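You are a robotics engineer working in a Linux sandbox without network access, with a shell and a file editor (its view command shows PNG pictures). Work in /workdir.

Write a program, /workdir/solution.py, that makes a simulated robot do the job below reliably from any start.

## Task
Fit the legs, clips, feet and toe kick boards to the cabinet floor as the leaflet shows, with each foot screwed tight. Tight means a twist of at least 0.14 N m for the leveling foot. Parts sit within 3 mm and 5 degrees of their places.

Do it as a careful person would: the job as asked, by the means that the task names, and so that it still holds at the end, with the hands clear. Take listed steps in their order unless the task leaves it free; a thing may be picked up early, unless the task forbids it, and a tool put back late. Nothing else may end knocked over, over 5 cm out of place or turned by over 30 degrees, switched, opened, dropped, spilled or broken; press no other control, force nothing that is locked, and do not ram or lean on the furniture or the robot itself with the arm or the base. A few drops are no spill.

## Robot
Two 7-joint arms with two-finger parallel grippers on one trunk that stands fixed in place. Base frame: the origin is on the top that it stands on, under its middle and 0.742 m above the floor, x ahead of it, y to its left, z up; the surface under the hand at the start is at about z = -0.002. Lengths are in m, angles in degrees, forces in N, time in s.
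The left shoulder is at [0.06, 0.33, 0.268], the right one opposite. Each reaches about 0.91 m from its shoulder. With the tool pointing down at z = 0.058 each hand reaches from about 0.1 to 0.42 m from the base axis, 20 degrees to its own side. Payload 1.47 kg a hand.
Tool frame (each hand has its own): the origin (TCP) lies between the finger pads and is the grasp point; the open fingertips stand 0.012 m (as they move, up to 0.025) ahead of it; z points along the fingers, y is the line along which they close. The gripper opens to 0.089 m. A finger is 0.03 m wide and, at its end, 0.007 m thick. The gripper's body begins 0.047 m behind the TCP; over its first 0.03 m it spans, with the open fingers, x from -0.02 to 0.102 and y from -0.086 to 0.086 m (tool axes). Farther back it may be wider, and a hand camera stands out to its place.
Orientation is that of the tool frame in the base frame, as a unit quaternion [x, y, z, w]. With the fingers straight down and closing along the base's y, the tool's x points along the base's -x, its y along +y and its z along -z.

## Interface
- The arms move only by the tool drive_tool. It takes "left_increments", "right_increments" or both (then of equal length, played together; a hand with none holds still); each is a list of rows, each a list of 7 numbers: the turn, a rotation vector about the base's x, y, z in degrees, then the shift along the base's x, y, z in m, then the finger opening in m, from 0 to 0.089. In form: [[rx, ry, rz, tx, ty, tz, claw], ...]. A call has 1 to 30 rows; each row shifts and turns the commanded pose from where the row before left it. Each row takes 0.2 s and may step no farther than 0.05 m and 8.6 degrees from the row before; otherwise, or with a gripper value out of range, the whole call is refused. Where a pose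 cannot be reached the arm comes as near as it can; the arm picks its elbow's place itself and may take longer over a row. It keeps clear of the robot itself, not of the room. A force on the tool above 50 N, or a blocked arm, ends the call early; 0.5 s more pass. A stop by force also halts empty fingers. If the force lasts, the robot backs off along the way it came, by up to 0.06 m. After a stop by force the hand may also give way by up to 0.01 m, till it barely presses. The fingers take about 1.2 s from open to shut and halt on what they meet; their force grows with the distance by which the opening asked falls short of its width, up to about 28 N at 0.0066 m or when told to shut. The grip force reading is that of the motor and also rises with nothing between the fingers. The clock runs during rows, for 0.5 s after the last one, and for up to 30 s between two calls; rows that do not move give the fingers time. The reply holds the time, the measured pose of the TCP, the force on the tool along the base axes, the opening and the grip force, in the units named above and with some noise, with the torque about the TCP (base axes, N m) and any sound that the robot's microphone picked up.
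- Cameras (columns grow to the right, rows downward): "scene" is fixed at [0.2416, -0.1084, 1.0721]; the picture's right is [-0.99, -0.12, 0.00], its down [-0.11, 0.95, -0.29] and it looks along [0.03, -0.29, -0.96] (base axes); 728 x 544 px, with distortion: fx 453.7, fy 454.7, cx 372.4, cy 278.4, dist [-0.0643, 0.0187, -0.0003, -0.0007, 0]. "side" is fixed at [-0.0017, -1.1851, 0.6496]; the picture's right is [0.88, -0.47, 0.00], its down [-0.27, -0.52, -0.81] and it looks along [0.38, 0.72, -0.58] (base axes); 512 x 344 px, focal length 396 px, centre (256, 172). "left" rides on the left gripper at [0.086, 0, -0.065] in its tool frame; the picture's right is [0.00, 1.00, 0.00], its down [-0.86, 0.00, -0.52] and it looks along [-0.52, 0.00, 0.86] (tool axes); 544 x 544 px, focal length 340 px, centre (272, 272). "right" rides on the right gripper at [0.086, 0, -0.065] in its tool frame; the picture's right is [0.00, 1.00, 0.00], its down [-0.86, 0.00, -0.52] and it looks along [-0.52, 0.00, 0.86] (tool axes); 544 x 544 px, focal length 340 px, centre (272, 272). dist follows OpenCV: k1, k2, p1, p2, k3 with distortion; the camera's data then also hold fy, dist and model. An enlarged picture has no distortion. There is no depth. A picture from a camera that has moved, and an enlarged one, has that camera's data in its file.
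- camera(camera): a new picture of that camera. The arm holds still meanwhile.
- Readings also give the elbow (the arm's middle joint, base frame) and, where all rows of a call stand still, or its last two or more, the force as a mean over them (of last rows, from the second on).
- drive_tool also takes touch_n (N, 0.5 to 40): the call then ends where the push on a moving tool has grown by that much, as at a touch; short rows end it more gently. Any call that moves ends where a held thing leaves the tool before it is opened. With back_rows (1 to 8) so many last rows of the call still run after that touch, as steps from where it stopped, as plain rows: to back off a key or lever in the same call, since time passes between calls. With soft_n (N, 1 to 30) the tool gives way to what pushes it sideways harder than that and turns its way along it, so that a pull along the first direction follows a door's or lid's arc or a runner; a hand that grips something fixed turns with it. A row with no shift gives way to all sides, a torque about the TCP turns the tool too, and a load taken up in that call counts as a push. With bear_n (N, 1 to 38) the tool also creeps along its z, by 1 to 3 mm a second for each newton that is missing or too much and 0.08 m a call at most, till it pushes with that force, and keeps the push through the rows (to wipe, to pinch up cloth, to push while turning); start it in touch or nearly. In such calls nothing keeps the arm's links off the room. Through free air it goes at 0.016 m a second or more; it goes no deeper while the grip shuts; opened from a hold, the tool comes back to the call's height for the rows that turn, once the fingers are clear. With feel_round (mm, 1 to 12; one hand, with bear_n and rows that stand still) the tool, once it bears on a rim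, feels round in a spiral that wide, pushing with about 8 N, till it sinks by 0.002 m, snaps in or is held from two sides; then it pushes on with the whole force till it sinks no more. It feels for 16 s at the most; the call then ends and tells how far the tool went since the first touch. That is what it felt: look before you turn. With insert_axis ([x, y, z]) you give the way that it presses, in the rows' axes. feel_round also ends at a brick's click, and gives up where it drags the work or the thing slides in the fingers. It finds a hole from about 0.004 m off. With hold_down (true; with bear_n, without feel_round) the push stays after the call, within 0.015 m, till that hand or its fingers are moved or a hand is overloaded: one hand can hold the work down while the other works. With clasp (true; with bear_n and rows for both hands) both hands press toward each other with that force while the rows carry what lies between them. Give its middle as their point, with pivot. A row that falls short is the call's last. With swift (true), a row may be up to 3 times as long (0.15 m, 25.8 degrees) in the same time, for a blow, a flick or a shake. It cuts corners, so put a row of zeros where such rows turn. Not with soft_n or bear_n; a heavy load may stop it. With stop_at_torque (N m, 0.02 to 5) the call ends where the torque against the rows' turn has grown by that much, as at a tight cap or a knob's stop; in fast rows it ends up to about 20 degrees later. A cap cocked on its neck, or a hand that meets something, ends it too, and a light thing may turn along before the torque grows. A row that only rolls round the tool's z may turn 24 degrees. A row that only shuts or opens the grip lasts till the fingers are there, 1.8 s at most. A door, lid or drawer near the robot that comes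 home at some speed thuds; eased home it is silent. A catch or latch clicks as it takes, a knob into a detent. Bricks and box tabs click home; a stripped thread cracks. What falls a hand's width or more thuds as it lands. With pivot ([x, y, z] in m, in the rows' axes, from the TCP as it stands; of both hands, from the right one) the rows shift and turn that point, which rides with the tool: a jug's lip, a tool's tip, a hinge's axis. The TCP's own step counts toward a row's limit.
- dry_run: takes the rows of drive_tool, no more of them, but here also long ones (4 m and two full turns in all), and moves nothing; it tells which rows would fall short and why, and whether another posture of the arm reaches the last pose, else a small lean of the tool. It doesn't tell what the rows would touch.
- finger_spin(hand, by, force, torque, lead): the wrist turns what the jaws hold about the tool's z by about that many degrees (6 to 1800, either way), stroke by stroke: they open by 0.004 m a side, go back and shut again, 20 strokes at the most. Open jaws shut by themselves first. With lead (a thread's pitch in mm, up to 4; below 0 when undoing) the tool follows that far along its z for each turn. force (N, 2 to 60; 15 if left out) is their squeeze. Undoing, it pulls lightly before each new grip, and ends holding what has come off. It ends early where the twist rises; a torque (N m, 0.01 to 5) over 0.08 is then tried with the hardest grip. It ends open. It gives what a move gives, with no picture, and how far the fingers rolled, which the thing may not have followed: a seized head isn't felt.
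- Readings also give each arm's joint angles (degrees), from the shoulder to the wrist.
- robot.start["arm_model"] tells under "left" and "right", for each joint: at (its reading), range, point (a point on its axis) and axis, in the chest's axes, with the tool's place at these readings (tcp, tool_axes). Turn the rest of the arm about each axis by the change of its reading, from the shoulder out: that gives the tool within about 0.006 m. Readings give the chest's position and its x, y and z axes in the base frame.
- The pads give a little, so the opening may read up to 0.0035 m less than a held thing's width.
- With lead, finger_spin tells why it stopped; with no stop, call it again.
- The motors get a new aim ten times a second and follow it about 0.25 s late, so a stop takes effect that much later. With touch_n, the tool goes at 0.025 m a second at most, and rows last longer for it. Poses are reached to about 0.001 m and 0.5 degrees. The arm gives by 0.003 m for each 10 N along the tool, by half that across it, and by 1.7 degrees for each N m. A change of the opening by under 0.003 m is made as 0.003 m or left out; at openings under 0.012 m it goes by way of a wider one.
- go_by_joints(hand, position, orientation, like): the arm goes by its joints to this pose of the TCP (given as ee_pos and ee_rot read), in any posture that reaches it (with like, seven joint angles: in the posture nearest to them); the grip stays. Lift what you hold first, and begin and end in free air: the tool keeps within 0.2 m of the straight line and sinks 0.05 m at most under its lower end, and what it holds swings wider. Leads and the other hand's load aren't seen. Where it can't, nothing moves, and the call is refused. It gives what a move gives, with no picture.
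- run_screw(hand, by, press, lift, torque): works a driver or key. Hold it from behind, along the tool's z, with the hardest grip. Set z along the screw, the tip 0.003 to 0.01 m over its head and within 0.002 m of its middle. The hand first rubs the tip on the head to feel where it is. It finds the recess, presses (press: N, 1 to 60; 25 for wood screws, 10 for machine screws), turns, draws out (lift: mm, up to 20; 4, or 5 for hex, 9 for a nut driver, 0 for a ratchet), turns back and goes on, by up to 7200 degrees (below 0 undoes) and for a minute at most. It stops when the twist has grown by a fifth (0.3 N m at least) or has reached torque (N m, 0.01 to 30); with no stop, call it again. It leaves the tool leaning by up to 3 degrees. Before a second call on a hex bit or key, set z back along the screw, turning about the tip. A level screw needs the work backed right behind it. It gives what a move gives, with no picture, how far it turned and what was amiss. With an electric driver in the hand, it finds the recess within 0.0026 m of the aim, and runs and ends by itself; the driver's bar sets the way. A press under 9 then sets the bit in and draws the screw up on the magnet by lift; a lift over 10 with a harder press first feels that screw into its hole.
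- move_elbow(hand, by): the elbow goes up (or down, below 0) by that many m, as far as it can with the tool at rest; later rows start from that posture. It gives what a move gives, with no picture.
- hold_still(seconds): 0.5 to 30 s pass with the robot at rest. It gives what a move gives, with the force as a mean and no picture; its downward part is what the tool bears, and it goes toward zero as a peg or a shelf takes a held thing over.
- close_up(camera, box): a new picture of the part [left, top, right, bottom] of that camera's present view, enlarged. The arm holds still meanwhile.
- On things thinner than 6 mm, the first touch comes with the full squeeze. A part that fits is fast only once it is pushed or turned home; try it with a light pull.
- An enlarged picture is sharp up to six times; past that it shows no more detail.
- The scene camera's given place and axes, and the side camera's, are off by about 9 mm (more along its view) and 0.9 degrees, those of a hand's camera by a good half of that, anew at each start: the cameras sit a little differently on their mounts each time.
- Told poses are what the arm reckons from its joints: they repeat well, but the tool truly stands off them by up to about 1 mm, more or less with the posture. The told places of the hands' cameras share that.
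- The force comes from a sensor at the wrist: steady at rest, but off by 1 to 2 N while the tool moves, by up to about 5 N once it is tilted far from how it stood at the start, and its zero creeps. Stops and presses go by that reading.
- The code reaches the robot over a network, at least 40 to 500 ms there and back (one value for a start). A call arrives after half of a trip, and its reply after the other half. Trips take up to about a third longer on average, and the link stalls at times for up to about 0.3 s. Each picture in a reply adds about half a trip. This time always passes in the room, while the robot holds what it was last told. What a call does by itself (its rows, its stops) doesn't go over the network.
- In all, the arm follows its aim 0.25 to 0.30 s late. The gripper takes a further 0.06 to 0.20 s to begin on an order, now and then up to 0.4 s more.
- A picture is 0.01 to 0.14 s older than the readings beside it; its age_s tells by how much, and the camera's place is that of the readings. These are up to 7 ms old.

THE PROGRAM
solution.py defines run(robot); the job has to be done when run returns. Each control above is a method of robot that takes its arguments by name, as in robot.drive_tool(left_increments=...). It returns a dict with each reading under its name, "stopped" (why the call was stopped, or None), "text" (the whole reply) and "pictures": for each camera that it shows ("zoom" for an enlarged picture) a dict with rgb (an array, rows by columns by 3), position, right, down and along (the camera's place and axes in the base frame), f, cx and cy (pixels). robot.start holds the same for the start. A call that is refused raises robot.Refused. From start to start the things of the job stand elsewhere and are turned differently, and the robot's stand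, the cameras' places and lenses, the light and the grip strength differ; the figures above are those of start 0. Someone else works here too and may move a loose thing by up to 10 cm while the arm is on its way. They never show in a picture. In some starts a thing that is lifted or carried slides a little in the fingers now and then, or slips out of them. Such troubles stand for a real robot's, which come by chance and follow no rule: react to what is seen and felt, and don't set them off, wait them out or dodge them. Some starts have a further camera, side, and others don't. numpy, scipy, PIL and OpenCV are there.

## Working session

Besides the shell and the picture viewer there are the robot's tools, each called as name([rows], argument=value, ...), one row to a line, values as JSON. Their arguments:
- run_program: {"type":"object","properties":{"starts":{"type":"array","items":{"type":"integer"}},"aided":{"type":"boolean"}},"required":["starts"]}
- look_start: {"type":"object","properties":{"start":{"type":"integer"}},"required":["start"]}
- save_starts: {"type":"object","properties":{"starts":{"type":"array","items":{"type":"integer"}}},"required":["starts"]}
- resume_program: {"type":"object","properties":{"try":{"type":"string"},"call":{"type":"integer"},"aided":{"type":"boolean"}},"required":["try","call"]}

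Start 0 reads:
time_s: 0.0
left_ee_pos: [0.4539, -0.0874, 0.2946]
left_ee_rot: [0.001, 1.0, 0.001, 0.001]
left_force: [0.0, 0.0, 0.0]
left_torque: [0.0, 0.0, 0.0]
left_gripper_width: 0.0888
left_gripper_force: 0.2
left_joint angles: [39.2, 19.7, 9.5, 80.9, -3.4, 79.7, -131.3]
left_elbow: [0.1691, 0.2299, 0.5272]
right_ee_pos: [0.0685, -0.7303, 0.3446]
right_ee_rot: [0.0, 1.0, 0.0, 0.0]
right_force: [0.0, 0.0, 0.0]
right_torque: [0.0, 0.0, 0.0]
right_gripper_width: 0.0888
right_gripper_force: 0.0
right_joint angles: [-87.5, -15.1, -1.1, 113.4, -0.3, 81.7, 91.5]
right_elbow: [0.058, -0.3041, 0.565]
chest position: [-0.0, -0.0, 0.2682]
chest axes: [[1.0, 0.0, 0.0], [0.0, 1.0, 0.0], [0.0, 0.0, 1.0]]
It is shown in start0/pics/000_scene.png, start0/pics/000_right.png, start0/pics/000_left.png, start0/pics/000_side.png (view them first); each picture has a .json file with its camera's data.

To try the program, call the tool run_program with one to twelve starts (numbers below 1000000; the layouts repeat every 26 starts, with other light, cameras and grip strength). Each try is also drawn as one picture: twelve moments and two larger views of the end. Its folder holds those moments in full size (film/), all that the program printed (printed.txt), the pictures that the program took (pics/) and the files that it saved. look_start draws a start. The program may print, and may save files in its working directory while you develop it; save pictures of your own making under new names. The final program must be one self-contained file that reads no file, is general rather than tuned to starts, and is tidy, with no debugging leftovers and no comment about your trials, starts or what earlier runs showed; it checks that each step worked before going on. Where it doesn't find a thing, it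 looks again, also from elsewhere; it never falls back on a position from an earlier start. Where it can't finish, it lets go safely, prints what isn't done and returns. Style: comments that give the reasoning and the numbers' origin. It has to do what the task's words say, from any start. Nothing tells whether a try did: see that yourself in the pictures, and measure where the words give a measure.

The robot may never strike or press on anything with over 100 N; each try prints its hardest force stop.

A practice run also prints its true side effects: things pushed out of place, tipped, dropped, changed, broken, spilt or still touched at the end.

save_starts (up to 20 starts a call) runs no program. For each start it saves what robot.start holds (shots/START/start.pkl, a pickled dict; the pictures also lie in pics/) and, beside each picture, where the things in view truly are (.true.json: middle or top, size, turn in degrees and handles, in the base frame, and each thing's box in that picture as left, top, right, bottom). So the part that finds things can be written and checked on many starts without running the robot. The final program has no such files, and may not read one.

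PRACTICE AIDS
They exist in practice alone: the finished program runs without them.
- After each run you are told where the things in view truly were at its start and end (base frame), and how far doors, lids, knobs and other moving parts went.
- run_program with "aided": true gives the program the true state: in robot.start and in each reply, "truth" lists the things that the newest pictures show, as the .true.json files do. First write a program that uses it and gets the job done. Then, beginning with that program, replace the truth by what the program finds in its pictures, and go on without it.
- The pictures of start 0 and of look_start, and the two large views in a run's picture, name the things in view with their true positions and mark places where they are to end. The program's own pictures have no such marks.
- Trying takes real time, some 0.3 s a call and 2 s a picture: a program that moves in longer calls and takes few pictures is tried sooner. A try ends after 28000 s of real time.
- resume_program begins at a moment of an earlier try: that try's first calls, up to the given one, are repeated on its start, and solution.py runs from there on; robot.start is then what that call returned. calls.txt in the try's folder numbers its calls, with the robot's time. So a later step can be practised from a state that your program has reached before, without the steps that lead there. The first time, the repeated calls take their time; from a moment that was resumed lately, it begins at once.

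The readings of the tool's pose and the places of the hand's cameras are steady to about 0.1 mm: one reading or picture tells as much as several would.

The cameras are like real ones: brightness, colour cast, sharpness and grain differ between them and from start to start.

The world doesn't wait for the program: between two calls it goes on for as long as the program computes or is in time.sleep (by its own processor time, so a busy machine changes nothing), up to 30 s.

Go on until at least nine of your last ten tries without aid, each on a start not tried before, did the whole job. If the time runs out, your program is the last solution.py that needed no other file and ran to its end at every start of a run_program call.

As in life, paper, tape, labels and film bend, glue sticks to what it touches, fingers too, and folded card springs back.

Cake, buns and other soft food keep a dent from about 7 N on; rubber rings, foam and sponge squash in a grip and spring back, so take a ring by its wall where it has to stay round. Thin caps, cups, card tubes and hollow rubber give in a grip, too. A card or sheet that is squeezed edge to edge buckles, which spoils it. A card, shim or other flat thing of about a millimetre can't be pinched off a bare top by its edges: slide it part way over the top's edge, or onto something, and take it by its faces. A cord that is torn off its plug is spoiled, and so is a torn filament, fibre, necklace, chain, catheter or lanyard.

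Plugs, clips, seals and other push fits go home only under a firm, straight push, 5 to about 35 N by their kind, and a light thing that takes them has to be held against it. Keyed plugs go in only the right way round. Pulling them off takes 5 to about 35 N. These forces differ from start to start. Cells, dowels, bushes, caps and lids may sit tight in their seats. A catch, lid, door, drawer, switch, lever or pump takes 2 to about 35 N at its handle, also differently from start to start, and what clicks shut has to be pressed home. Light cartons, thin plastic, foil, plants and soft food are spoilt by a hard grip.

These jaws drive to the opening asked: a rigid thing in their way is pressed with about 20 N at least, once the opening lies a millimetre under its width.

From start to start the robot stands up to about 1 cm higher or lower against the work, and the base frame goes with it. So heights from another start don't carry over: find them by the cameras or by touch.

```bash
cd /workdir; ls -laR . | head -60; for f in start0/pics/*.json; do echo $f; cat $f; echo; done; nproc; free -g
```

```text
.:
total 16
drwxr-xr-x  4 agent agent 4096 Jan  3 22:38 .
drwxr-xr-x 22 root  root  4096 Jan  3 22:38 ..
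drwxr-xr-x  2 agent agent 4096 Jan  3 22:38 pics
drwxr-xr-x  3 agent agent 4096 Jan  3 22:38 start0

./pics:
total 8
drwxr-xr-x 2 agent agent 4096 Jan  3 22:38 .
drwxr-xr-x 4 agent agent 4096 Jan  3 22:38 ..

./start0:
total 12
drwxr-xr-x 3 agent agent 4096 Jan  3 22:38 .
drwxr-xr-x 4 agent agent 4096 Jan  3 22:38 ..
drwxr-xr-x 2 agent agent 4096 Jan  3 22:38 pics

./start0/pics:
total 1732
drwxr-xr-x 2 agent agent   4096 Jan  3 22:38 .
drwxr-xr-x 3 agent agent   4096 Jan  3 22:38 ..
-rw-r--r-- 1 agent agent    196 Jan  1  1970 000_left.json
-rw-r--r-- 1 agent agent 428125 Jan  1  1970 000_left.png
-rw-r--r-- 1 agent agent    198 Jan  1  1970 000_right.json
-rw-r--r-- 1 agent agent 426262 Jan  1  1970 000_right.png
-rw-r--r-- 1 agent agent    279 Jan  1  1970 000_scene.json
-rw-r--r-- 1 agent agent 594058 Jan  1  1970 000_scene.png
-rw-r--r-- 1 agent agent    199 Jan  1  1970 000_side.json
-rw-r--r-- 1 agent agent 287785 Jan  1  1970 000_side.png
start0/pics/000_left.json
{"position": [0.3669, -0.0863, 0.3601], "right": [0.0009, 1.0, -0.0004], "down": [0.8548, -0.0006, 0.519], "along": [0.519, -0.0007, -0.8548], "f": 340.0, "cx": 272.0, "cy": 272.0, "age_s": 0.107}
start0/pics/000_right.json
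{"position": [-0.0186, -0.7299, 0.4089], "right": [-0.001, 1.0, -0.0016], "down": [0.8561, 0.0017, 0.5168], "along": [0.5168, -0.0008, -0.8561], "f": 340.0, "cx": 272.0, "cy": 272.0, "age_s": 0.098}
start0/pics/000_scene.json
{"position": [0.2416, -0.1084, 1.0721], "right": [-0.9932, -0.1164, 0.0], "down": [-0.1114, 0.9508, -0.2889], "along": [0.0336, -0.287, -0.9573], "f": 453.7, "cx": 372.4, "cy": 278.4, "fy": 454.7, "dist": [-0.0643, 0.0187, -0.0003, -0.0007, 0], "model": "radial", "age_s": 0.104}
start0/pics/000_side.json
{"position": [-0.0017, -1.1851, 0.6496], "right": [0.8848, -0.4659, 0.0], "down": [-0.2716, -0.5158, -0.8126], "along": [0.3786, 0.719, -0.5829], "f": 395.9, "cx": 256.0, "cy": 172.0, "age_s": 0.109}
2
               total        used        free      shared  buff/cache   available
Mem:               3           0           3           0           0           3
Swap:              0           0           0
```

View /workdir/start0/pics/000_scene.png

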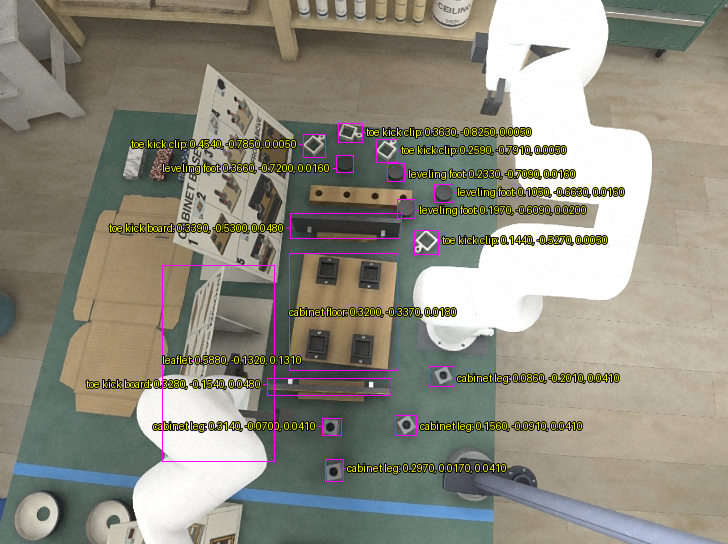

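View /workdir/start0/pics/000_right.png

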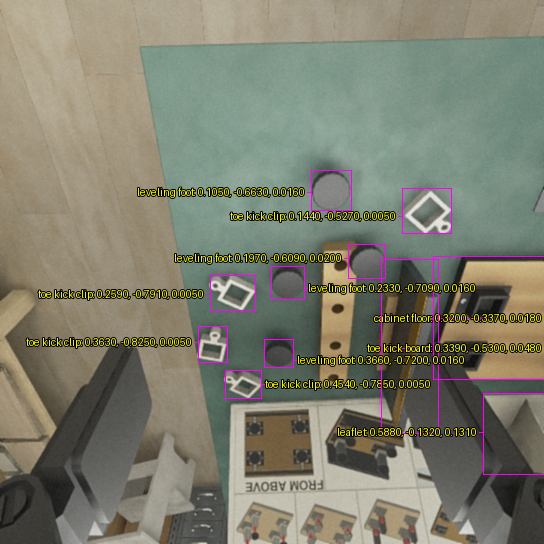

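View /workdir/start0/pics/000_left.png

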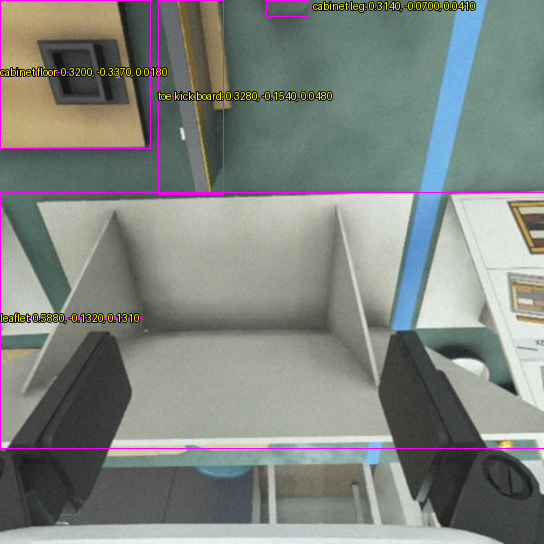

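View /workdir/start0/pics/000_side.png

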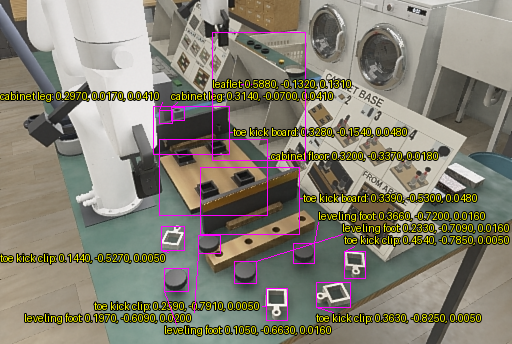

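save_starts(starts=[0,1,2,3,4,5,6,7,8,9,10,11,12,13,14,15,16,17,18,19])

```text
shots/0: start.pkl, pics/000_scene.true.json, pics/000_right.true.json, pics/000_left.true.json, pics/000_side.true.json
shots/1: start.pkl, pics/000_scene.true.json, pics/000_right.true.json, pics/000_left.true.json, pics/000_side.true.json
shots/2: start.pkl, pics/000_scene.true.json, pics/000_right.true.json, pics/000_left.true.json, pics/000_side.true.json
shots/3: start.pkl, pics/000_scene.true.json, pics/000_right.true.json, pics/000_left.true.json, pics/000_side.true.json
shots/4: start.pkl, pics/000_scene.true.json, pics/000_right.true.json, pics/000_left.true.json, pics/000_side.true.json
shots/5: start.pkl, pics/000_scene.true.json, pics/000_right.true.json, pics/000_left.true.json, pics/000_side.true.json
start 6: the simulator could not run this start; take another
shots/7: start.pkl, pics/000_scene.true.json, pics/000_right.true.json, pics/000_left.true.json, pics/000_side.true.json
shots/8: start.pkl, pics/000_scene.true.json, pics/000_right.true.json, pics/000_left.true.json, pics/000_side.true.json
shots/9: start.pkl, pics/000_scene.true.json, pics/000_right.true.json, pics/000_left.true.json, pics/000_side.true.json
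shots/10: start.pkl, pics/000_scene.true.json, pics/000_right.true.json, pics/000_left.true.json, pics/000_side.true.json
shots/11: start.pkl, pics/000_scene.true.json, pics/000_right.true.json, pics/000_left.true.json, pics/000_side.true.json
shots/12: start.pkl, pics/000_scene.true.json, pics/000_right.true.json, pics/000_left.true.json, pics/000_side.true.json
shots/13: start.pkl, pics/000_scene.true.json, pics/000_right.true.json, pics/000_left.true.json, pics/000_side.true.json
shots/14: start.pkl, pics/000_scene.true.json, pics/000_right.true.json, pics/000_left.true.json, pics/000_side.true.json
shots/15: start.pkl, pics/000_scene.true.json, pics/000_right.true.json, pics/000_left.true.json, pics/000_side.true.json
shots/16: start.pkl, pics/000_scene.true.json, pics/000_right.true.json, pics/000_left.true.json, pics/000_side.true.json
shots/17: start.pkl, pics/000_scene.true.json, pics/000_right.true.json, pics/000_left.true.json, pics/000_side.true.json
shots/18: start.pkl, pics/000_scene.true.json, pics/000_right.true.json, pics/000_left.true.json, pics/000_side.true.json
shots/19: start.pkl, pics/000_scene.true.json, pics/000_right.true.json, pics/000_left.true.json, pics/000_side.true.json
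```

```bash
cd /workdir; ls -R shots | head -40; cat shots/0/pics/*scene.true.json; python3 -V; pip list 2>/dev/null
```

```text
shots:
0
1
10
11
12
13
14
15
16
17
18
19
2
3
4
5
7
8
9

shots/0:
pics
start.pkl

shots/0/pics:
000_left.json
000_left.png
000_left.true.json
000_right.json
000_right.png
000_right.true.json
000_scene.json
000_scene.png
000_scene.true.json
000_side.json
000_side.png
000_side.true.json

shots/1:
{"time_s": 0.0, "things": [{"name": "cabinet floor", "centre": [0.32, -0.337, 0.018], "size": [0.26, 0.23, 0.039], "yaw": -90.0, "tilt": 0, "foot_top_z": [-0.002, 0.037], "box": [289, 253, 397, 370]}, {"name": "cabinet leg", "centre": [0.086, -0.201, 0.041], "size": [0.03, 0.03, 0.085], "yaw": 29.0, "tilt": 0, "foot_top_z": [-0.002, 0.083], "box": [429, 366, 453, 386]}, {"name": "toe kick clip", "centre": [0.363, -0.825, 0.005], "size": [0.04, 0.061, 0.014], "yaw": -104.0, "tilt": 0, "foot_top_z": [-0.002, 0.012], "box": [338, 123, 362, 142]}, {"name": "cabinet leg", "centre": [0.314, -0.07, 0.041], "size": [0.03, 0.03, 0.085], "yaw": -90.0, "tilt": 0, "foot_top_z": [-0.002, 0.083], "box": [322, 418, 341, 435]}, {"name": "toe kick clip", "centre": [0.144, -0.527, 0.005], "size": [0.04, 0.061, 0.014], "yaw": 143.0, "tilt": 0, "foot_top_z": [-0.002, 0.012], "box": [414, 230, 438, 254]}, {"name": "cabinet leg", "centre": [0.297, 0.017, 0.041], "size": [0.03, 0.03, 0.085], "yaw": 16.0, "tilt": 0, "foot_top_z": [-0.002, 0.083], "box": [325, 459, 343, 481]}, {"name": "toe kick clip", "centre": [0.259, -0.791, 0.005], "size": [0.04, 0.061, 0.014], "yaw": -30.0, "tilt": 0, "foot_top_z": [-0.002, 0.012], "box": [376, 139, 397, 162]}, {"name": "cabinet leg", "centre": [0.156, -0.091, 0.041], "size": [0.03, 0.03, 0.085], "yaw": 37.0, "tilt": 0, "foot_top_z": [-0.002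, 0.083], "box": [395, 415, 416, 435]}, {"name": "toe kick clip", "centre": [0.454, -0.785, 0.005], "size": [0.04, 0.061, 0.014], "yaw": -35.0, "tilt": 0, "foot_top_z": [-0.002, 0.012], "box": [303, 134, 325, 157]}, {"name": "toe kick board", "centre": [0.328, -0.154, 0.048], "size": [0.26, 0.027, 0.09], "yaw": -176.0, "tilt": 0, "foot_top_z": [0.003, 0.093], "box": [267, 378, 391, 395]}, {"name": "toe kick board", "centre": [0.339, -0.53, 0.048], "size": [0.26, 0.027, 0.09], "yaw": 3.0, "tilt": 0, "foot_top_z": [0.003, 0.093], "box": [290, 213, 401, 238]}, {"name": "leveling foot", "centre": [0.197, -0.609, 0.02], "size": [0.044, 0.044, 0.035], "yaw": -153.0, "tilt": 6, "foot_top_z": [-0.001, 0.04], "box": [397, 199, 415, 218]}, {"name": "leveling foot", "centre": [0.105, -0.663, 0.016], "size": [0.044, 0.044, 0.035], "yaw": 11.0, "tilt": 0, "foot_top_z": [-0.002, 0.033], "box": [434, 184, 453, 202]}, {"name": "leveling foot", "centre": [0.233, -0.709, 0.016], "size": [0.044, 0.044, 0.035], "yaw": -85.0, "tilt": 0, "foot_top_z": [-0.002, 0.033], "box": [387, 163, 404, 181]}, {"name": "leveling foot", "centre": [0.366, -0.72, 0.016], "size": [0.044, 0.044, 0.035], "yaw": -25.0, "tilt": 0, "foot_top_z": [-0.002, 0.033], "box": [336, 155, 353, 172]}, {"name": "leaflet", "centre": [0.588, -0.132, 0.131], "size": [0.42, 0.193, 0.265], "yaw": 91.0, "tilt": 0, "foot_top_z": [-0.002, 0.263], "box": [162, 265, 274, 461]}]}Python 3.13.15
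```

```bash
cd /workdir; cat > /tmp/a.py <<'E'
import json,glob,pickle,cv2,numpy as np
for s in range(20):
    fs=glob.glob(f'shots/{s}/pics/*.true.json')
    if not fs: continue
    seen={}
    for f in fs:
        for t in json.load(open(f))['things']:
            seen[(t['name'],tuple(t['centre']))]=t
    print('---',s)
    for k in sorted(seen):
        t=seen[k]; print('  ',t['name'],t['centre'],t['size'],t['yaw'],t['tilt'],t['foot_top_z'],{a:b for a,b in t.items() if a not in('name','centre','size','yaw','tilt','foot_top_z','box')})
d=pickle.load(open('shots/0/start.pkl','rb'))
for k,v in d.items():
    if k!='pictures': print(k,v)
for k,v in d['pictures'].items(): print(k,{a:(b if a!='rgb' else b.shape) for a,b in v.items()})
E
python3 /tmp/a.py > /tmp/a.txt; head -120 /tmp/a.txt; tail -50 /tmp/a.txt; python3 -c "import cv2,scipy,numpy;print(cv2.__version__,scipy.__version__,numpy.__version__)"
```

```text
--- 0
   cabinet floor [0.32, -0.337, 0.018] [0.26, 0.23, 0.039] -90.0 0 [-0.002, 0.037] {}
   cabinet leg [0.086, -0.201, 0.041] [0.03, 0.03, 0.085] 29.0 0 [-0.002, 0.083] {}
   cabinet leg [0.156, -0.091, 0.041] [0.03, 0.03, 0.085] 37.0 0 [-0.002, 0.083] {}
   cabinet leg [0.297, 0.017, 0.041] [0.03, 0.03, 0.085] 16.0 0 [-0.002, 0.083] {}
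   cabinet leg [0.314, -0.07, 0.041] [0.03, 0.03, 0.085] -90.0 0 [-0.002, 0.083] {}
   leaflet [0.588, -0.132, 0.131] [0.42, 0.193, 0.265] 91.0 0 [-0.002, 0.263] {}
   leveling foot [0.105, -0.663, 0.016] [0.044, 0.044, 0.035] 11.0 0 [-0.002, 0.033] {}
   leveling foot [0.197, -0.609, 0.02] [0.044, 0.044, 0.035] -153.0 6 [-0.001, 0.04] {}
   leveling foot [0.233, -0.709, 0.016] [0.044, 0.044, 0.035] -85.0 0 [-0.002, 0.033] {}
   leveling foot [0.366, -0.72, 0.016] [0.044, 0.044, 0.035] -25.0 0 [-0.002, 0.033] {}
   toe kick board [0.328, -0.154, 0.048] [0.26, 0.027, 0.09] -176.0 0 [0.003, 0.093] {}
   toe kick board [0.339, -0.53, 0.048] [0.26, 0.027, 0.09] 3.0 0 [0.003, 0.093] {}
   toe kick clip [0.144, -0.527, 0.005] [0.04, 0.061, 0.014] 143.0 0 [-0.002, 0.012] {}
   toe kick clip [0.259, -0.791, 0.005] [0.04, 0.061, 0.014] -30.0 0 [-0.002, 0.012] {}
   toe kick clip [0.363, -0.825, 0.005] [0.04, 0.061, 0.014] -104.0 0 [-0.002, 0.012] {}
   toe kick clip [0.454, -0.785, 0.005] [0.04, 0.061, 0.014] -35.0 0 [-0.002, 0.012] {}
--- 1
   cabinet floor [0.274, -0.309, 0.01] [0.26, 0.23, 0.039] -3.0 0 [-0.009, 0.03] {}
   cabinet leg [0.054, -0.211, 0.033] [0.03, 0.03, 0.085] 177.0 0 [-0.009, 0.076] {}
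   cabinet leg [0.102, 0.011, 0.033] [0.03, 0.03, 0.085] -59.0 0 [-0.009, 0.076] {}
   cabinet leg [0.302, 0.004, 0.033] [0.03, 0.03, 0.085] -173.0 0 [-0.009, 0.076] {}
   cabinet leg [0.465, -0.252, 0.033] [0.03, 0.03, 0.085] 105.0 0 [-0.009, 0.076] {}
   leaflet [0.583, -0.062, 0.124] [0.42, 0.193, 0.265] 96.0 0 [-0.009, 0.256] {}
   leveling foot [0.195, -0.501, 0.008] [0.044, 0.044, 0.035] 165.0 0 [-0.009, 0.026] {}
   leveling foot [0.355, -0.658, 0.008] [0.044, 0.044, 0.035] 85.0 0 [-0.009, 0.026] {}
   leveling foot [0.451, -0.744, 0.008] [0.044, 0.044, 0.035] 77.0 0 [-0.009, 0.026] {}
   leveling foot [0.505, -0.607, 0.006] [0.044, 0.044, 0.035] -108.0 51 [-0.026, 0.037] {}
   toe kick board [0.272, -0.137, 0.041] [0.26, 0.027, 0.09] -172.0 0 [-0.004, 0.086] {}
   toe kick board [0.373, -0.493, 0.041] [0.26, 0.027, 0.09] 14.0 0 [-0.004, 0.086] {}
   toe kick clip [0.189, -0.767, -0.002] [0.04, 0.061, 0.014] -50.0 0 [-0.009, 0.005] {}
   toe kick clip [0.198, -0.651, -0.002] [0.04, 0.061, 0.014] 11.0 0 [-0.009, 0.005] {}
   toe kick clip [0.263, -0.684, -0.002] [0.04, 0.061, 0.014] 4.0 0 [-0.009, 0.005] {}
   toe kick clip [0.493, -0.669, -0.002] [0.04, 0.061, 0.014] -75.0 0 [-0.009, 0.005] {}
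--- 2
   cabinet floor [0.369, -0.144, 0.017] [0.26, 0.23, 0.039] -88.0 0 [-0.002, 0.037] {}
   cabinet leg [0.087, 0.058, 0.04] [0.03, 0.03, 0.085] 39.0 0 [-0.002, 0.083] {}
   cabinet leg [0.351, 0.222, 0.04] [0.03, 0.03, 0.085] -164.0 0 [-0.002, 0.083] {}
   cabinet leg [0.438, 0.213, 0.04] [0.03, 0.03, 0.085] 113.0 0 [-0.002, 0.083] {}
   foot holder [0.386, -0.421, 0.011] [0.044, 0.26, 0.026] -84.0 0 [-0.002, 0.024] {}
   leaflet [0.625, -0.356, 0.131] [0.42, 0.193, 0.265] -85.0 0 [-0.002, 0.263] {}
   leveling foot [0.187, -0.109, 0.015] [0.044, 0.044, 0.035] -137.0 0 [-0.002, 0.033] {}
   leveling foot [0.214, -0.55, 0.015] [0.044, 0.044, 0.035] -36.0 0 [-0.002, 0.033] {}
   leveling foot [0.412, -0.367, 0.02] [0.044, 0.044, 0.035] 5.0 90 [-0.01, 0.049] {}
   leveling foot [0.494, -0.41, 0.02] [0.044, 0.044, 0.035] -84.0 0 [0.003, 0.038] {}
   toe kick board [0.333, 0.09, 0.048] [0.26, 0.027, 0.09] 170.0 0 [0.003, 0.093] {}
   toe kick board [0.371, -0.312, 0.048] [0.26, 0.027, 0.09] 5.0 0 [0.003, 0.093] {}
   toe kick clip [0.195, -0.342, 0.005] [0.04, 0.061, 0.014] 5.0 0 [-0.002, 0.012] {}
   toe kick clip [0.357, -0.544, 0.005] [0.04, 0.061, 0.014] -15.0 0 [-0.002, 0.012] {}
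   toe kick clip [0.449, -0.585, 0.005] [0.04, 0.061, 0.014] 111.0 0 [-0.002, 0.012] {}
   toe kick clip [0.5, -0.494, 0.005] [0.04, 0.061, 0.014] 11.0 0 [-0.002, 0.012] {}
--- 3
   cabinet floor [0.359, -0.209, 0.017] [0.26, 0.23, 0.039] -91.0 0 [-0.003, 0.036] {}
   cabinet leg [0.086, 0.098, 0.04] [0.03, 0.03, 0.085] 170.0 0 [-0.003, 0.082] {}
   cabinet leg [0.093, -0.131, 0.04] [0.03, 0.03, 0.085] -32.0 0 [-0.003, 0.082] {}
   cabinet leg [0.18, -0.141, 0.04] [0.03, 0.03, 0.085] -175.0 0 [-0.003, 0.082] {}
   cabinet leg [0.314, 0.187, 0.04] [0.03, 0.03, 0.085] 39.0 0 [-0.003, 0.082] {}
   leaflet [0.589, 0.001, 0.13] [0.42, 0.193, 0.265] 93.0 0 [-0.003, 0.262] {}
   leveling foot [0.076, -0.458, 0.015] [0.044, 0.044, 0.035] -165.0 0 [-0.003, 0.032] {}
   leveling foot [0.189, -0.479, 0.015] [0.044, 0.044, 0.035] 92.0 0 [-0.003, 0.032] {}
   leveling foot [0.47, -0.598, 0.015] [0.044, 0.044, 0.035] -12.0 0 [-0.003, 0.032] {}
   leveling foot [0.473, -0.496, 0.02] [0.044, 0.044, 0.035] -83.0 0 [0.002, 0.037] {}
   toe kick board [0.314, 0.017, 0.047] [0.26, 0.027, 0.09] -165.0 0 [0.002, 0.092] {}
   toe kick board [0.359, -0.404, 0.047] [0.26, 0.027, 0.09] -2.0 0 [0.002, 0.092] {}
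   toe kick clip [0.171, -0.301, 0.004] [0.04, 0.061, 0.014] 94.0 0 [-0.003, 0.011] {}
   toe kick clip [0.192, -0.62, 0.004] [0.04, 0.061, 0.014] 81.0 0 [-0.003, 0.011] {}
   toe kick clip [0.275, -0.596, 0.004] [0.04, 0.061, 0.014] -99.0 0 [-0.003, 0.011] {}
   toe kick clip [0.301, -0.672, 0.004] [0.04, 0.061, 0.014] 111.0 0 [-0.003, 0.011] {}
--- 4
   cabinet floor [0.311, -0.362, 0.019] [0.26, 0.23, 0.039] -93.0 0 [-0.001, 0.038] {}
   cabinet leg [0.265, -0.087, 0.042] [0.03, 0.03, 0.085] -167.0 0 [-0.001, 0.084] {}
   cabinet leg [0.384, -0.054, 0.042] [0.03, 0.03, 0.085] -4.0 0 [-0.001, 0.084] {}
   cabinet leg [0.397, -0.117, 0.042] [0.03, 0.03, 0.085] 71.0 0 [-0.001, 0.084] {}
   cabinet leg [0.438, -0.204, 0.042] [0.03, 0.03, 0.085] 159.0 0 [-0.001, 0.084] {}
   leaflet [0.578, -0.186, 0.132] [0.42, 0.193, 0.265] 87.0 0 [-0.001, 0.265] {}
   leveling foot [0.036, -0.434, 0.017] [0.044, 0.044, 0.035] 124.0 0 [-0.001, 0.034] {}
   leveling foot [0.068, -0.747, 0.017] [0.044, 0.044, 0.035] -57.0 0 [-0.001, 0.034] {}
   leveling foot [0.081, -0.603, 0.017] [0.044, 0.044, 0.035] 93.0 0 [-0.001, 0.034] {}
   leveling foot [0.323, -0.69, 0.014] [0.044, 0.044, 0.035] 29.0 51 [-0.021, 0.049] {}
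   toe kick board [0.164, -0.058, 0.044] [0.26, 0.027, 0.09] 72.0 0 [-0.001, 0.089] {}
   toe kick board [0.312, -0.547, 0.049] [0.26, 0.027, 0.09] -15.0 0 [0.004, 0.094] {}
   toe kick clip [0.148, -0.754, 0.006] [0.04, 0.061, 0.014] 5.0 0 [-0.001, 0.013] {}
   toe kick clip [0.232, -0.784, 0.006] [0.04, 0.061, 0.014] -58.0 0 [-0.001, 0.013] {}
   toe kick clip [0.318, -0.787, 0.006] [0.04, 0.061, 0.014] 88.0 0 [-0.001, 0.013] {}
   toe kick clip [0.389, -0.849, 0.006] [0.04, 0.061, 0.014] -3.0 0 [-0.001, 0.013] {}
--- 5
   cabinet floor [0.348, -0.359, 0.017] [0.26, 0.23, 0.039] -85.0 0 [-0.003, 0.036] {}
   cabinet leg [0.139, -0.219, 0.04] [0.03, 0.03, 0.085] 20.0 0 [-0.003, 0.082] {}
   cabinet leg [0.216, 0.037, 0.04] [0.03, 0.03, 0.085] 48.0 0 [-0.003, 0.082] {}
   cabinet leg [0.359, -0.042, 0.04] [0.03, 0.03, 0.085] 42.0 0 [-0.003, 0.082] {}
   cabinet leg [0.415, -0.079, 0.04] [0.03, 0.03, 0.085] -79.0 0 [-0.003, 0.082] {}
   leaflet [0.584, -0.136, 0.13] [0.42, 0.193, 0.265] 92.0 0 [-0.003, 0.262] {}
   leveling foot [0.277, -0.742, 0.015] [0.044, 0.044, 0.035] 106.0 0 [-0.003, 0.032] {}
   leveling foot [0.343, -0.737, 0.015] [0.044, 0.044, 0.035] -84.0 0 [-0.003, 0.032] {}
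   leveling foot [0.397, -0.66, 0.02] [0.044, 0.044, 0.035] -89.0 0 [0.002, 0.037] {}
   leveling foot [0.469, -0.658, 0.02] [0.044, 0.044, 0.035] -89.0 0 [0.002, 0.037] {}
   toe kick board [0.194, -0.066, 0.042] [0.26, 0.027, 0.09] 1.0 0 [-0.003, 0.087] {}
   toe kick board [0.34, -0.55, 0.047] [0.26, 0.027, 0.09] 11.0 0 [0.002, 0.092] {}
   toe kick clip [0.086, -0.717, 0.004] [0.04, 0.061, 0.014] -174.0 0 [-0.003, 0.011] {}
   toe kick clip [0.13, -0.498, 0.004] [0.04, 0.061, 0.014] -178.0 0 [-0.003, 0.011] {}
   toe kick clip [0.194, -0.788, 0.004] [0.04, 0.061, 0.014] -110.0 0 [-0.003, 0.011] {}
   toe kick clip [0.448, -0.788, 0.004] [0.04, 0.061, 0.014] 26.0 0 [-0.003, 0.011] {}
--- 7
   cabinet floor [0.335, -0.095, 0.01] [0.26, 0.23, 0.039] -86.0 0 [-0.01, 0.029] {}
   cabinet leg [0.151, 0.139, 0.033] [0.03, 0.03, 0.085] -25.0 0 [-0.01, 0.075] {}
   cabinet leg [0.16, -0.141, 0.033] [0.03, 0.03, 0.085] -57.0 0 [-0.01, 0.075] {}
   cabinet leg [0.336, 0.173, 0.033] [0.03, 0.03, 0.085] 120.0 0 [-0.01, 0.075] {}
   cabinet leg [0.339, 0.247, 0.033] [0.03, 0.03, 0.085] 132.0 0 [-0.01, 0.075] {}
   leaflet [0.559, 0.123, 0.123] [0.42, 0.193, 0.265] 97.0 0 [-0.01, 0.255] {}
   leveling foot [0.095, -0.52, 0.008] [0.044, 0.044, 0.035] -91.0 0 [-0.01, 0.025] {}
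   leveling foot [0.167, -0.412, 0.005] [0.044, 0.044, 0.035] -34.0 52 [-0.029, 0.039] {}
   leveling foot [0.416, -0.456, 0.008] [0.044, 0.044, 0.035] 4.0 0 [-0.01, 0.025] {}
   leveling foot [0.421, -0.391, 0.013] [0.044, 0.044, 0.035] -84.0 0 [-0.005, 0.03] {}
   toe kick board [0.301, -0.28, 0.04] [0.26, 0.027, 0.09] 12.0 0 [-0.005, 0.085] {}
   toe kick board [0.314, 0.1, 0.04] [0.26, 0.027, 0.09] -176.0 0 [-0.005, 0.085] {}
   toe kick clip [0.214, -0.534, -0.003] [0.04, 0.061, 0.014] -49.0 0 [-0.01, 0.004] {}
   toe kick clip [0.341, -0.548, -0.003] [0.04, 0.061, 0.014] -170.0 0 [-0.01, 0.004] {}
   toe kick clip [0.408, -0.53, -0.003] [0.04, 0.061, 0.014] 101.0 0 [-0.01, 0.004] {}
   toe kick clip [0.481, -0.458, -0.003] [0.04, 0.061, 0.014] -2.0 0 [-0.01, 0.004] {}
--- 8
   toe kick board [0.042, -0.462, 0.043] [0.26, 0.027, 0.09] 169.0 0 [-0.002, 0.088] {}
   toe kick board [0.394, 0.045, 0.043] [0.26, 0.027, 0.09] -96.0 0 [-0.002, 0.088] {}
   toe kick clip [0.102, -0.672, 0.005] [0.04, 0.061, 0.014] 19.0 0 [-0.002, 0.012] {}
   toe kick clip [0.18, -0.644, 0.005] [0.04, 0.061, 0.014] -2.0 0 [-0.002, 0.012] {}
   toe kick clip [0.19, -0.727, 0.005] [0.04, 0.061, 0.014] -98.0 0 [-0.002, 0.012] {}
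   toe kick clip [0.317, -0.657, 0.005] [0.04, 0.061, 0.014] 99.0 0 [-0.002, 0.012] {}
stopped None
text time_s: 0.0
left_ee_pos: [0.4539, -0.0874, 0.2946]
left_ee_rot: [0.001, 1.0, 0.001, 0.001]
left_force: [0.0, 0.0, 0.0]
left_torque: [0.0, 0.0, 0.0]
left_gripper_width: 0.0888
left_gripper_force: 0.2
left_joint angles: [39.2, 19.7, 9.5, 80.9, -3.4, 79.7, -131.3]
left_elbow: [0.1691, 0.2299, 0.5272]
right_ee_pos: [0.0685, -0.7303, 0.3446]
right_ee_rot: [0.0, 1.0, 0.0, 0.0]
right_force: [0.0, 0.0, 0.0]
right_torque: [0.0, 0.0, 0.0]
right_gripper_width: 0.0888
right_gripper_force: 0.0
right_joint angles: [-87.5, -15.1, -1.1, 113.4, -0.3, 81.7, 91.5]
right_elbow: [0.058, -0.3041, 0.565]
chest position: [-0.0, -0.0, 0.2682]
chest axes: [[1.0, 0.0, 0.0], [0.0, 1.0, 0.0], [0.0, 0.0, 1.0]]
time_s 0.0
left_ee_pos [0.4539, -0.0874, 0.2946]
left_ee_rot [0.001, 1.0, 0.001, 0.001]
left_force [0.0, 0.0, 0.0]
left_torque [0.0, 0.0, 0.0]
left_gripper_width 0.0888
left_gripper_force 0.2
left_joint angles [39.2, 19.7, 9.5, 80.9, -3.4, 79.7, -131.3]
left_elbow [0.1691, 0.2299, 0.5272]
right_ee_pos [0.0685, -0.7303, 0.3446]
right_ee_rot [0.0, 1.0, 0.0, 0.0]
right_force [0.0, 0.0, 0.0]
right_torque [0.0, 0.0, 0.0]
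right_gripper_width 0.0888
right_gripper_force 0.0
right_joint angles [-87.5, -15.1, -1.1, 113.4, -0.3, 81.7, 91.5]
right_elbow [0.058, -0.3041, 0.565]
chest position [-0.0, -0.0, 0.2682]
chest axes [[1.0, 0.0, 0.0], [0.0, 1.0, 0.0], [0.0, 0.0, 1.0]]
arm_model {'left': {'at': [39.17, 19.65, 9.54, 80.94, -3.43, 79.67, -131.29], 'range': [[-175.0, 175.0], [-116.0, 118.0], [-175.0, 175.0], [-3.0, 181.0], [-175.0, 175.0], [-95.0, 178.0], [-175.0, 175.0]], 'point': [[0.06, 0.33, 0.0], [0.06, 0.33, 0.0], [0.1364, 0.2678, 0.276], [0.1687, 0.2302, 0.2586], [0.4033, -0.0307, 0.2733], [0.4033, -0.0307, 0.2733], [0.4536, -0.0876, 0.1763]], 'axis': [[0.0, 0.0, -1.0], [0.6316, 0.7753, 0.0], [-0.2608, 0.2125, -0.9417], [0.7439, 0.6659, -0.0558], [-0.6487, 0.7397, 0.1792], [0.7522, 0.6589, 0.0031], [-0.0024, -0.0019, 1.0]], 'slides': [False, False, False, False, False, False, False], 'tcp': [0.454, -0.0873, 0.0265], 'tool_axes': [[-1.0, 0.0013, -0.0024], [0.0013, 1.0, 0.0019], [0.0024, 0.0019, -1.0]]}, 'right': {'at': [-87.5, -15.1, -1.09, 113.44, -0.31, 81.68, 91.46], 'range': [[-175.0, 175.0], [-116.0, 118.0], [-175.0, 175.0], [-3.0, 181.0], [-175.0, 175.0], [-95.0, 178.0], [-175.0, 175.0]], 'point': [[0.06, -0.33, 0.0], [0.06, -0.33, 0.0], [0.0567, -0.2538, 0.2829], [0.0579, -0.3044, 0.2966], [0.0666, -0.6544, 0.3235], [0.0666, -0.6544, 0.3235], [0.0686, -0.7304, 0.2265]], 'axis': [[0.0, 0.0, 1.0], [0.999, 0.0436, 0.0], [-0.0114, 0.2602, 0.9655], [0.9997, 0.0253, 0.0049], [0.0257, -0.9891, -0.1452], [0.9997, 0.0261, -0.0004], [-0.0004, 0.0005, -1.0]], 'slides': [False, False, False, False, False, False, False], 'tcp': [0.0685, -0.7303, 0.0767], 'tool_axes': [[-1.0, -0.0005, 0.0004], [-0.0005, 1.0, 0.0005], [-0.0004, 0.0005, -1.0]]}}
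scene {'position': array([ 0.2416, -0.1084,  1.0721]), 'right': array([-0.9932, -0.1164,  0.    ]), 'down': array([-0.1114,  0.9508, -0.2889]), 'along': array([ 0.0336, -0.287 , -0.9573]), 'f': 453.7, 'cx': 372.4, 'cy': 278.4, 'fy': 454.7, 'dist': array([-0.0643,  0.0187, -0.0003, -0.0007,  0.    ]), 'model': 'radial', 'age_s': 0.104, 'rgb': (544, 728, 3)}
right {'position': array([-0.0186, -0.7299,  0.4089]), 'right': array([-0.001 ,  1.    , -0.0016]), 'down': array([0.8561, 0.0017, 0.5168]), 'along': array([ 5.168e-01, -8.000e-04, -8.561e-01]), 'f': 340.0, 'cx': 272.0, 'cy': 272.0, 'age_s': 0.098, 'rgb': (544, 544, 3)}
left {'position': array([ 0.3669, -0.0863,  0.3601]), 'right': array([ 9.e-04,  1.e+00, -4.e-04]), 'down': array([ 8.548e-01, -6.000e-04,  5.190e-01]), 'along': array([ 5.190e-01, -7.000e-04, -8.548e-01]), 'f': 340.0, 'cx': 272.0, 'cy': 272.0, 'age_s': 0.107, 'rgb': (544, 544, 3)}
side {'position': array([-0.0017, -1.1851,  0.6496]), 'right': array([ 0.8848, -0.4659,  0.    ]), 'down': array([-0.2716, -0.5158, -0.8126]), 'along': array([ 0.3786,  0.719 , -0.5829]), 'f': 395.9, 'cx': 256.0, 'cy': 172.0, 'age_s': 0.109, 'rgb': (344, 512, 3)}
4.12.0 1.16.1 2.3.5
```

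```bash
cd /workdir; mkdir -p dev v; cat > dev/mont.py <<'E'
import sys,cv2,numpy as np
# mont.py out cols scale files...
out=sys.argv[1];cols=int(sys.argv[2]);sc=float(sys.argv[3])
ims=[]
for f in sys.argv[4:]:
    crop=None
    if ':' in f:
        f,c=f.split(':');crop=list(map(int,c.split(',')))
    im=cv2.imread(f)
    if crop: im=im[crop[1]:crop[3],crop[0]:crop[2]]
    im=cv2.resize(im,None,fx=sc,fy=sc,interpolation=cv2.INTER_CUBIC if sc>1 else cv2.INTER_AREA)
    cv2.putText(im,f[-28:],(2,12),0,0.4,(0,0,255),1)
    ims.append(im)
h=max(i.shape[0] for i in ims);w=max(i.shape[1] for i in ims)
rows=(len(ims)+cols-1)//cols
M=np.zeros((rows*h,cols*w,3),np.uint8)
for k,i in enumerate(ims):
    M[k//cols*h:k//cols*h+i.shape[0],k%cols*w:k%cols*w+i.shape[1]]=i
cv2.imwrite(out,M)
E
python3 dev/mont.py v/a.jpg 3 0.8 shots/{0,1,2,3,4,5,7,8,9}/pics/000_scene.png
```

```text
(no output)
```

View /workdir/v/a.jpg

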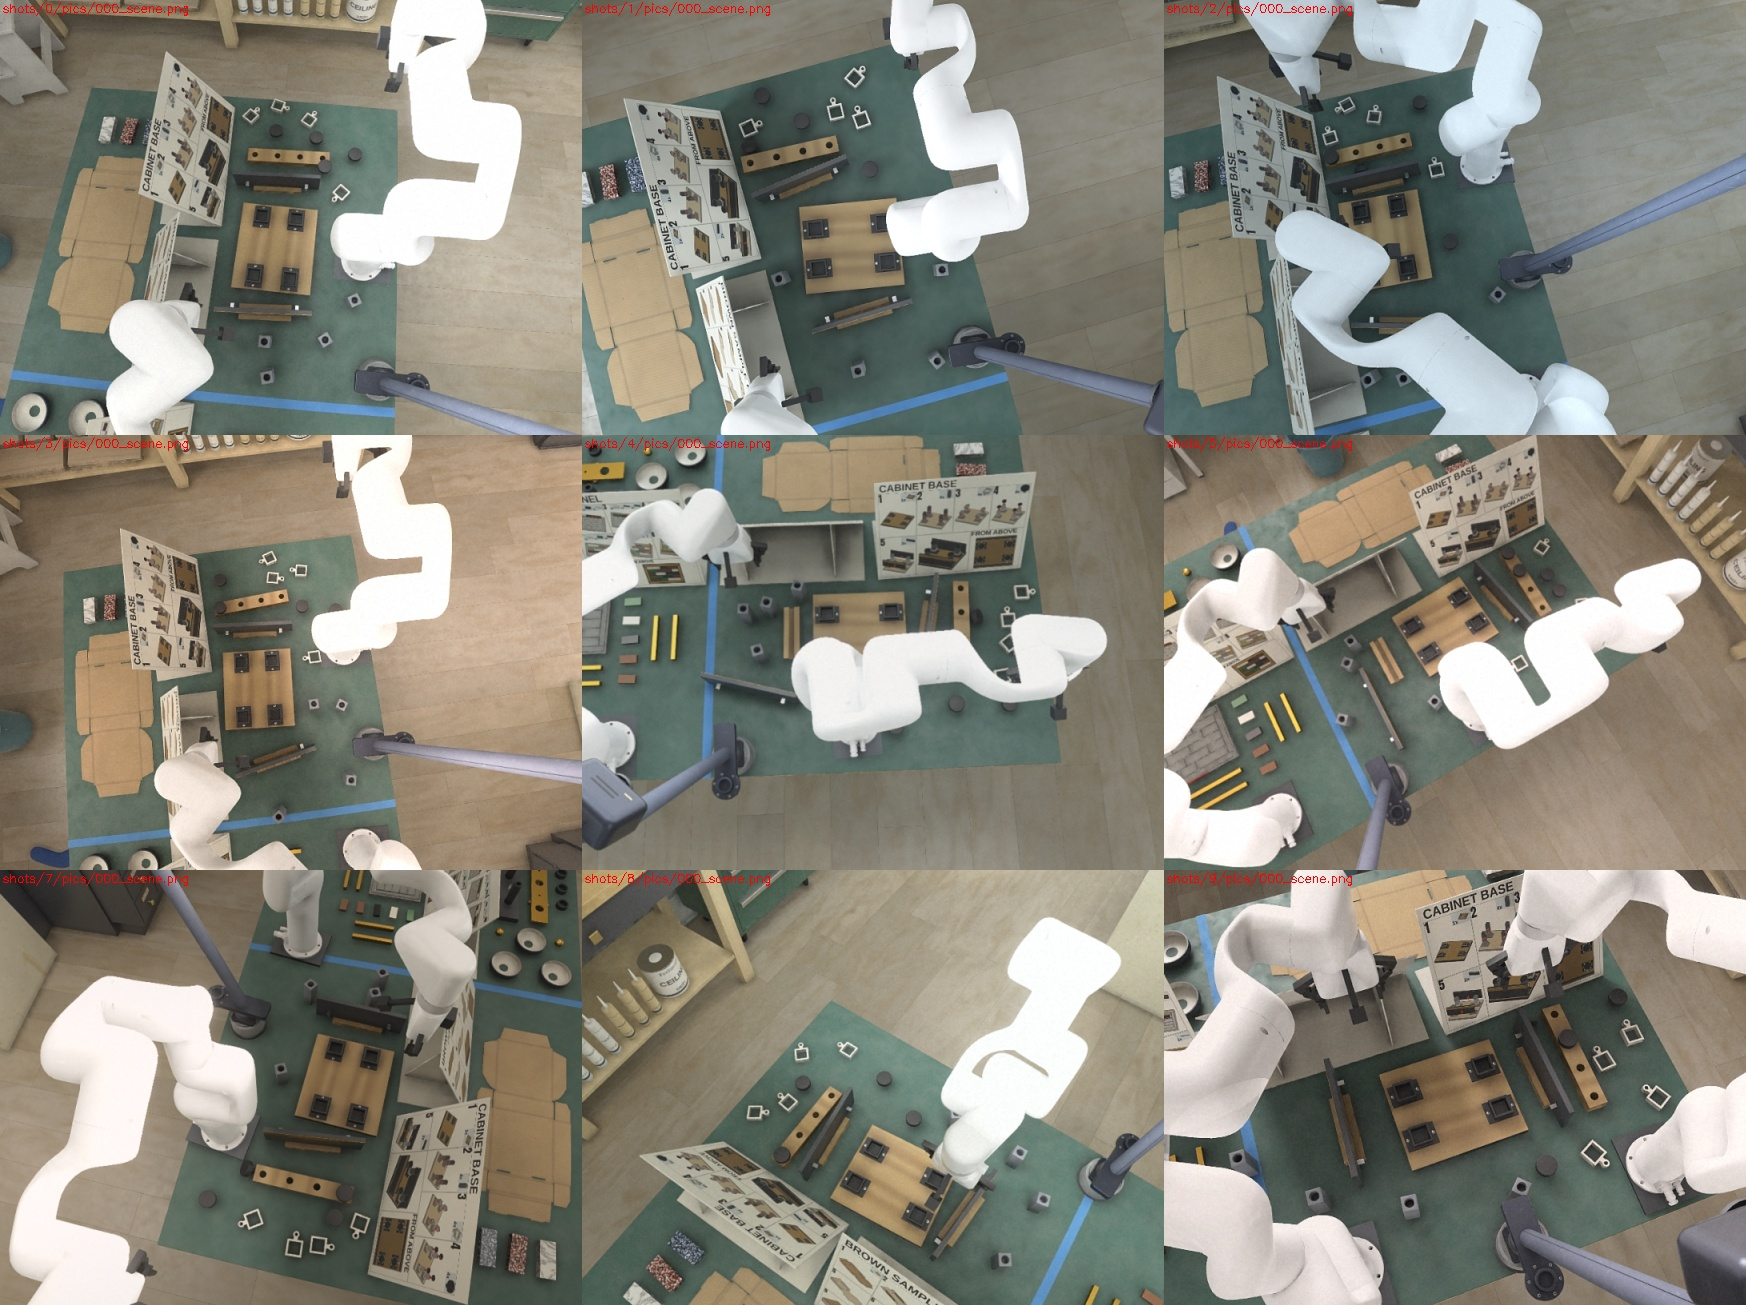

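save_starts(starts=[20,21,22,23,24,25,32,26,27,28])

```text
shots/20: start.pkl, pics/000_scene.true.json, pics/000_right.true.json, pics/000_left.true.json, pics/000_side.true.json
shots/21: start.pkl, pics/000_scene.true.json, pics/000_right.true.json, pics/000_left.true.json, pics/000_side.true.json
shots/22: start.pkl, pics/000_scene.true.json, pics/000_right.true.json, pics/000_left.true.json, pics/000_side.true.json
shots/23: start.pkl, pics/000_scene.true.json, pics/000_right.true.json, pics/000_left.true.json, pics/000_side.true.json
shots/24: start.pkl, pics/000_scene.true.json, pics/000_right.true.json, pics/000_left.true.json, pics/000_side.true.json
shots/25: start.pkl, pics/000_scene.true.json, pics/000_right.true.json, pics/000_left.true.json, pics/000_side.true.json
shots/32: start.pkl, pics/000_scene.true.json, pics/000_right.true.json, pics/000_left.true.json, pics/000_side.true.json
shots/26: start.pkl, pics/000_scene.true.json, pics/000_right.true.json, pics/000_left.true.json, pics/000_side.true.json
shots/27: start.pkl, pics/000_scene.true.json, pics/000_right.true.json, pics/000_left.true.json, pics/000_side.true.json
shots/28: start.pkl, pics/000_scene.true.json, pics/000_right.true.json, pics/000_left.true.json, pics/000_side.true.json
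```

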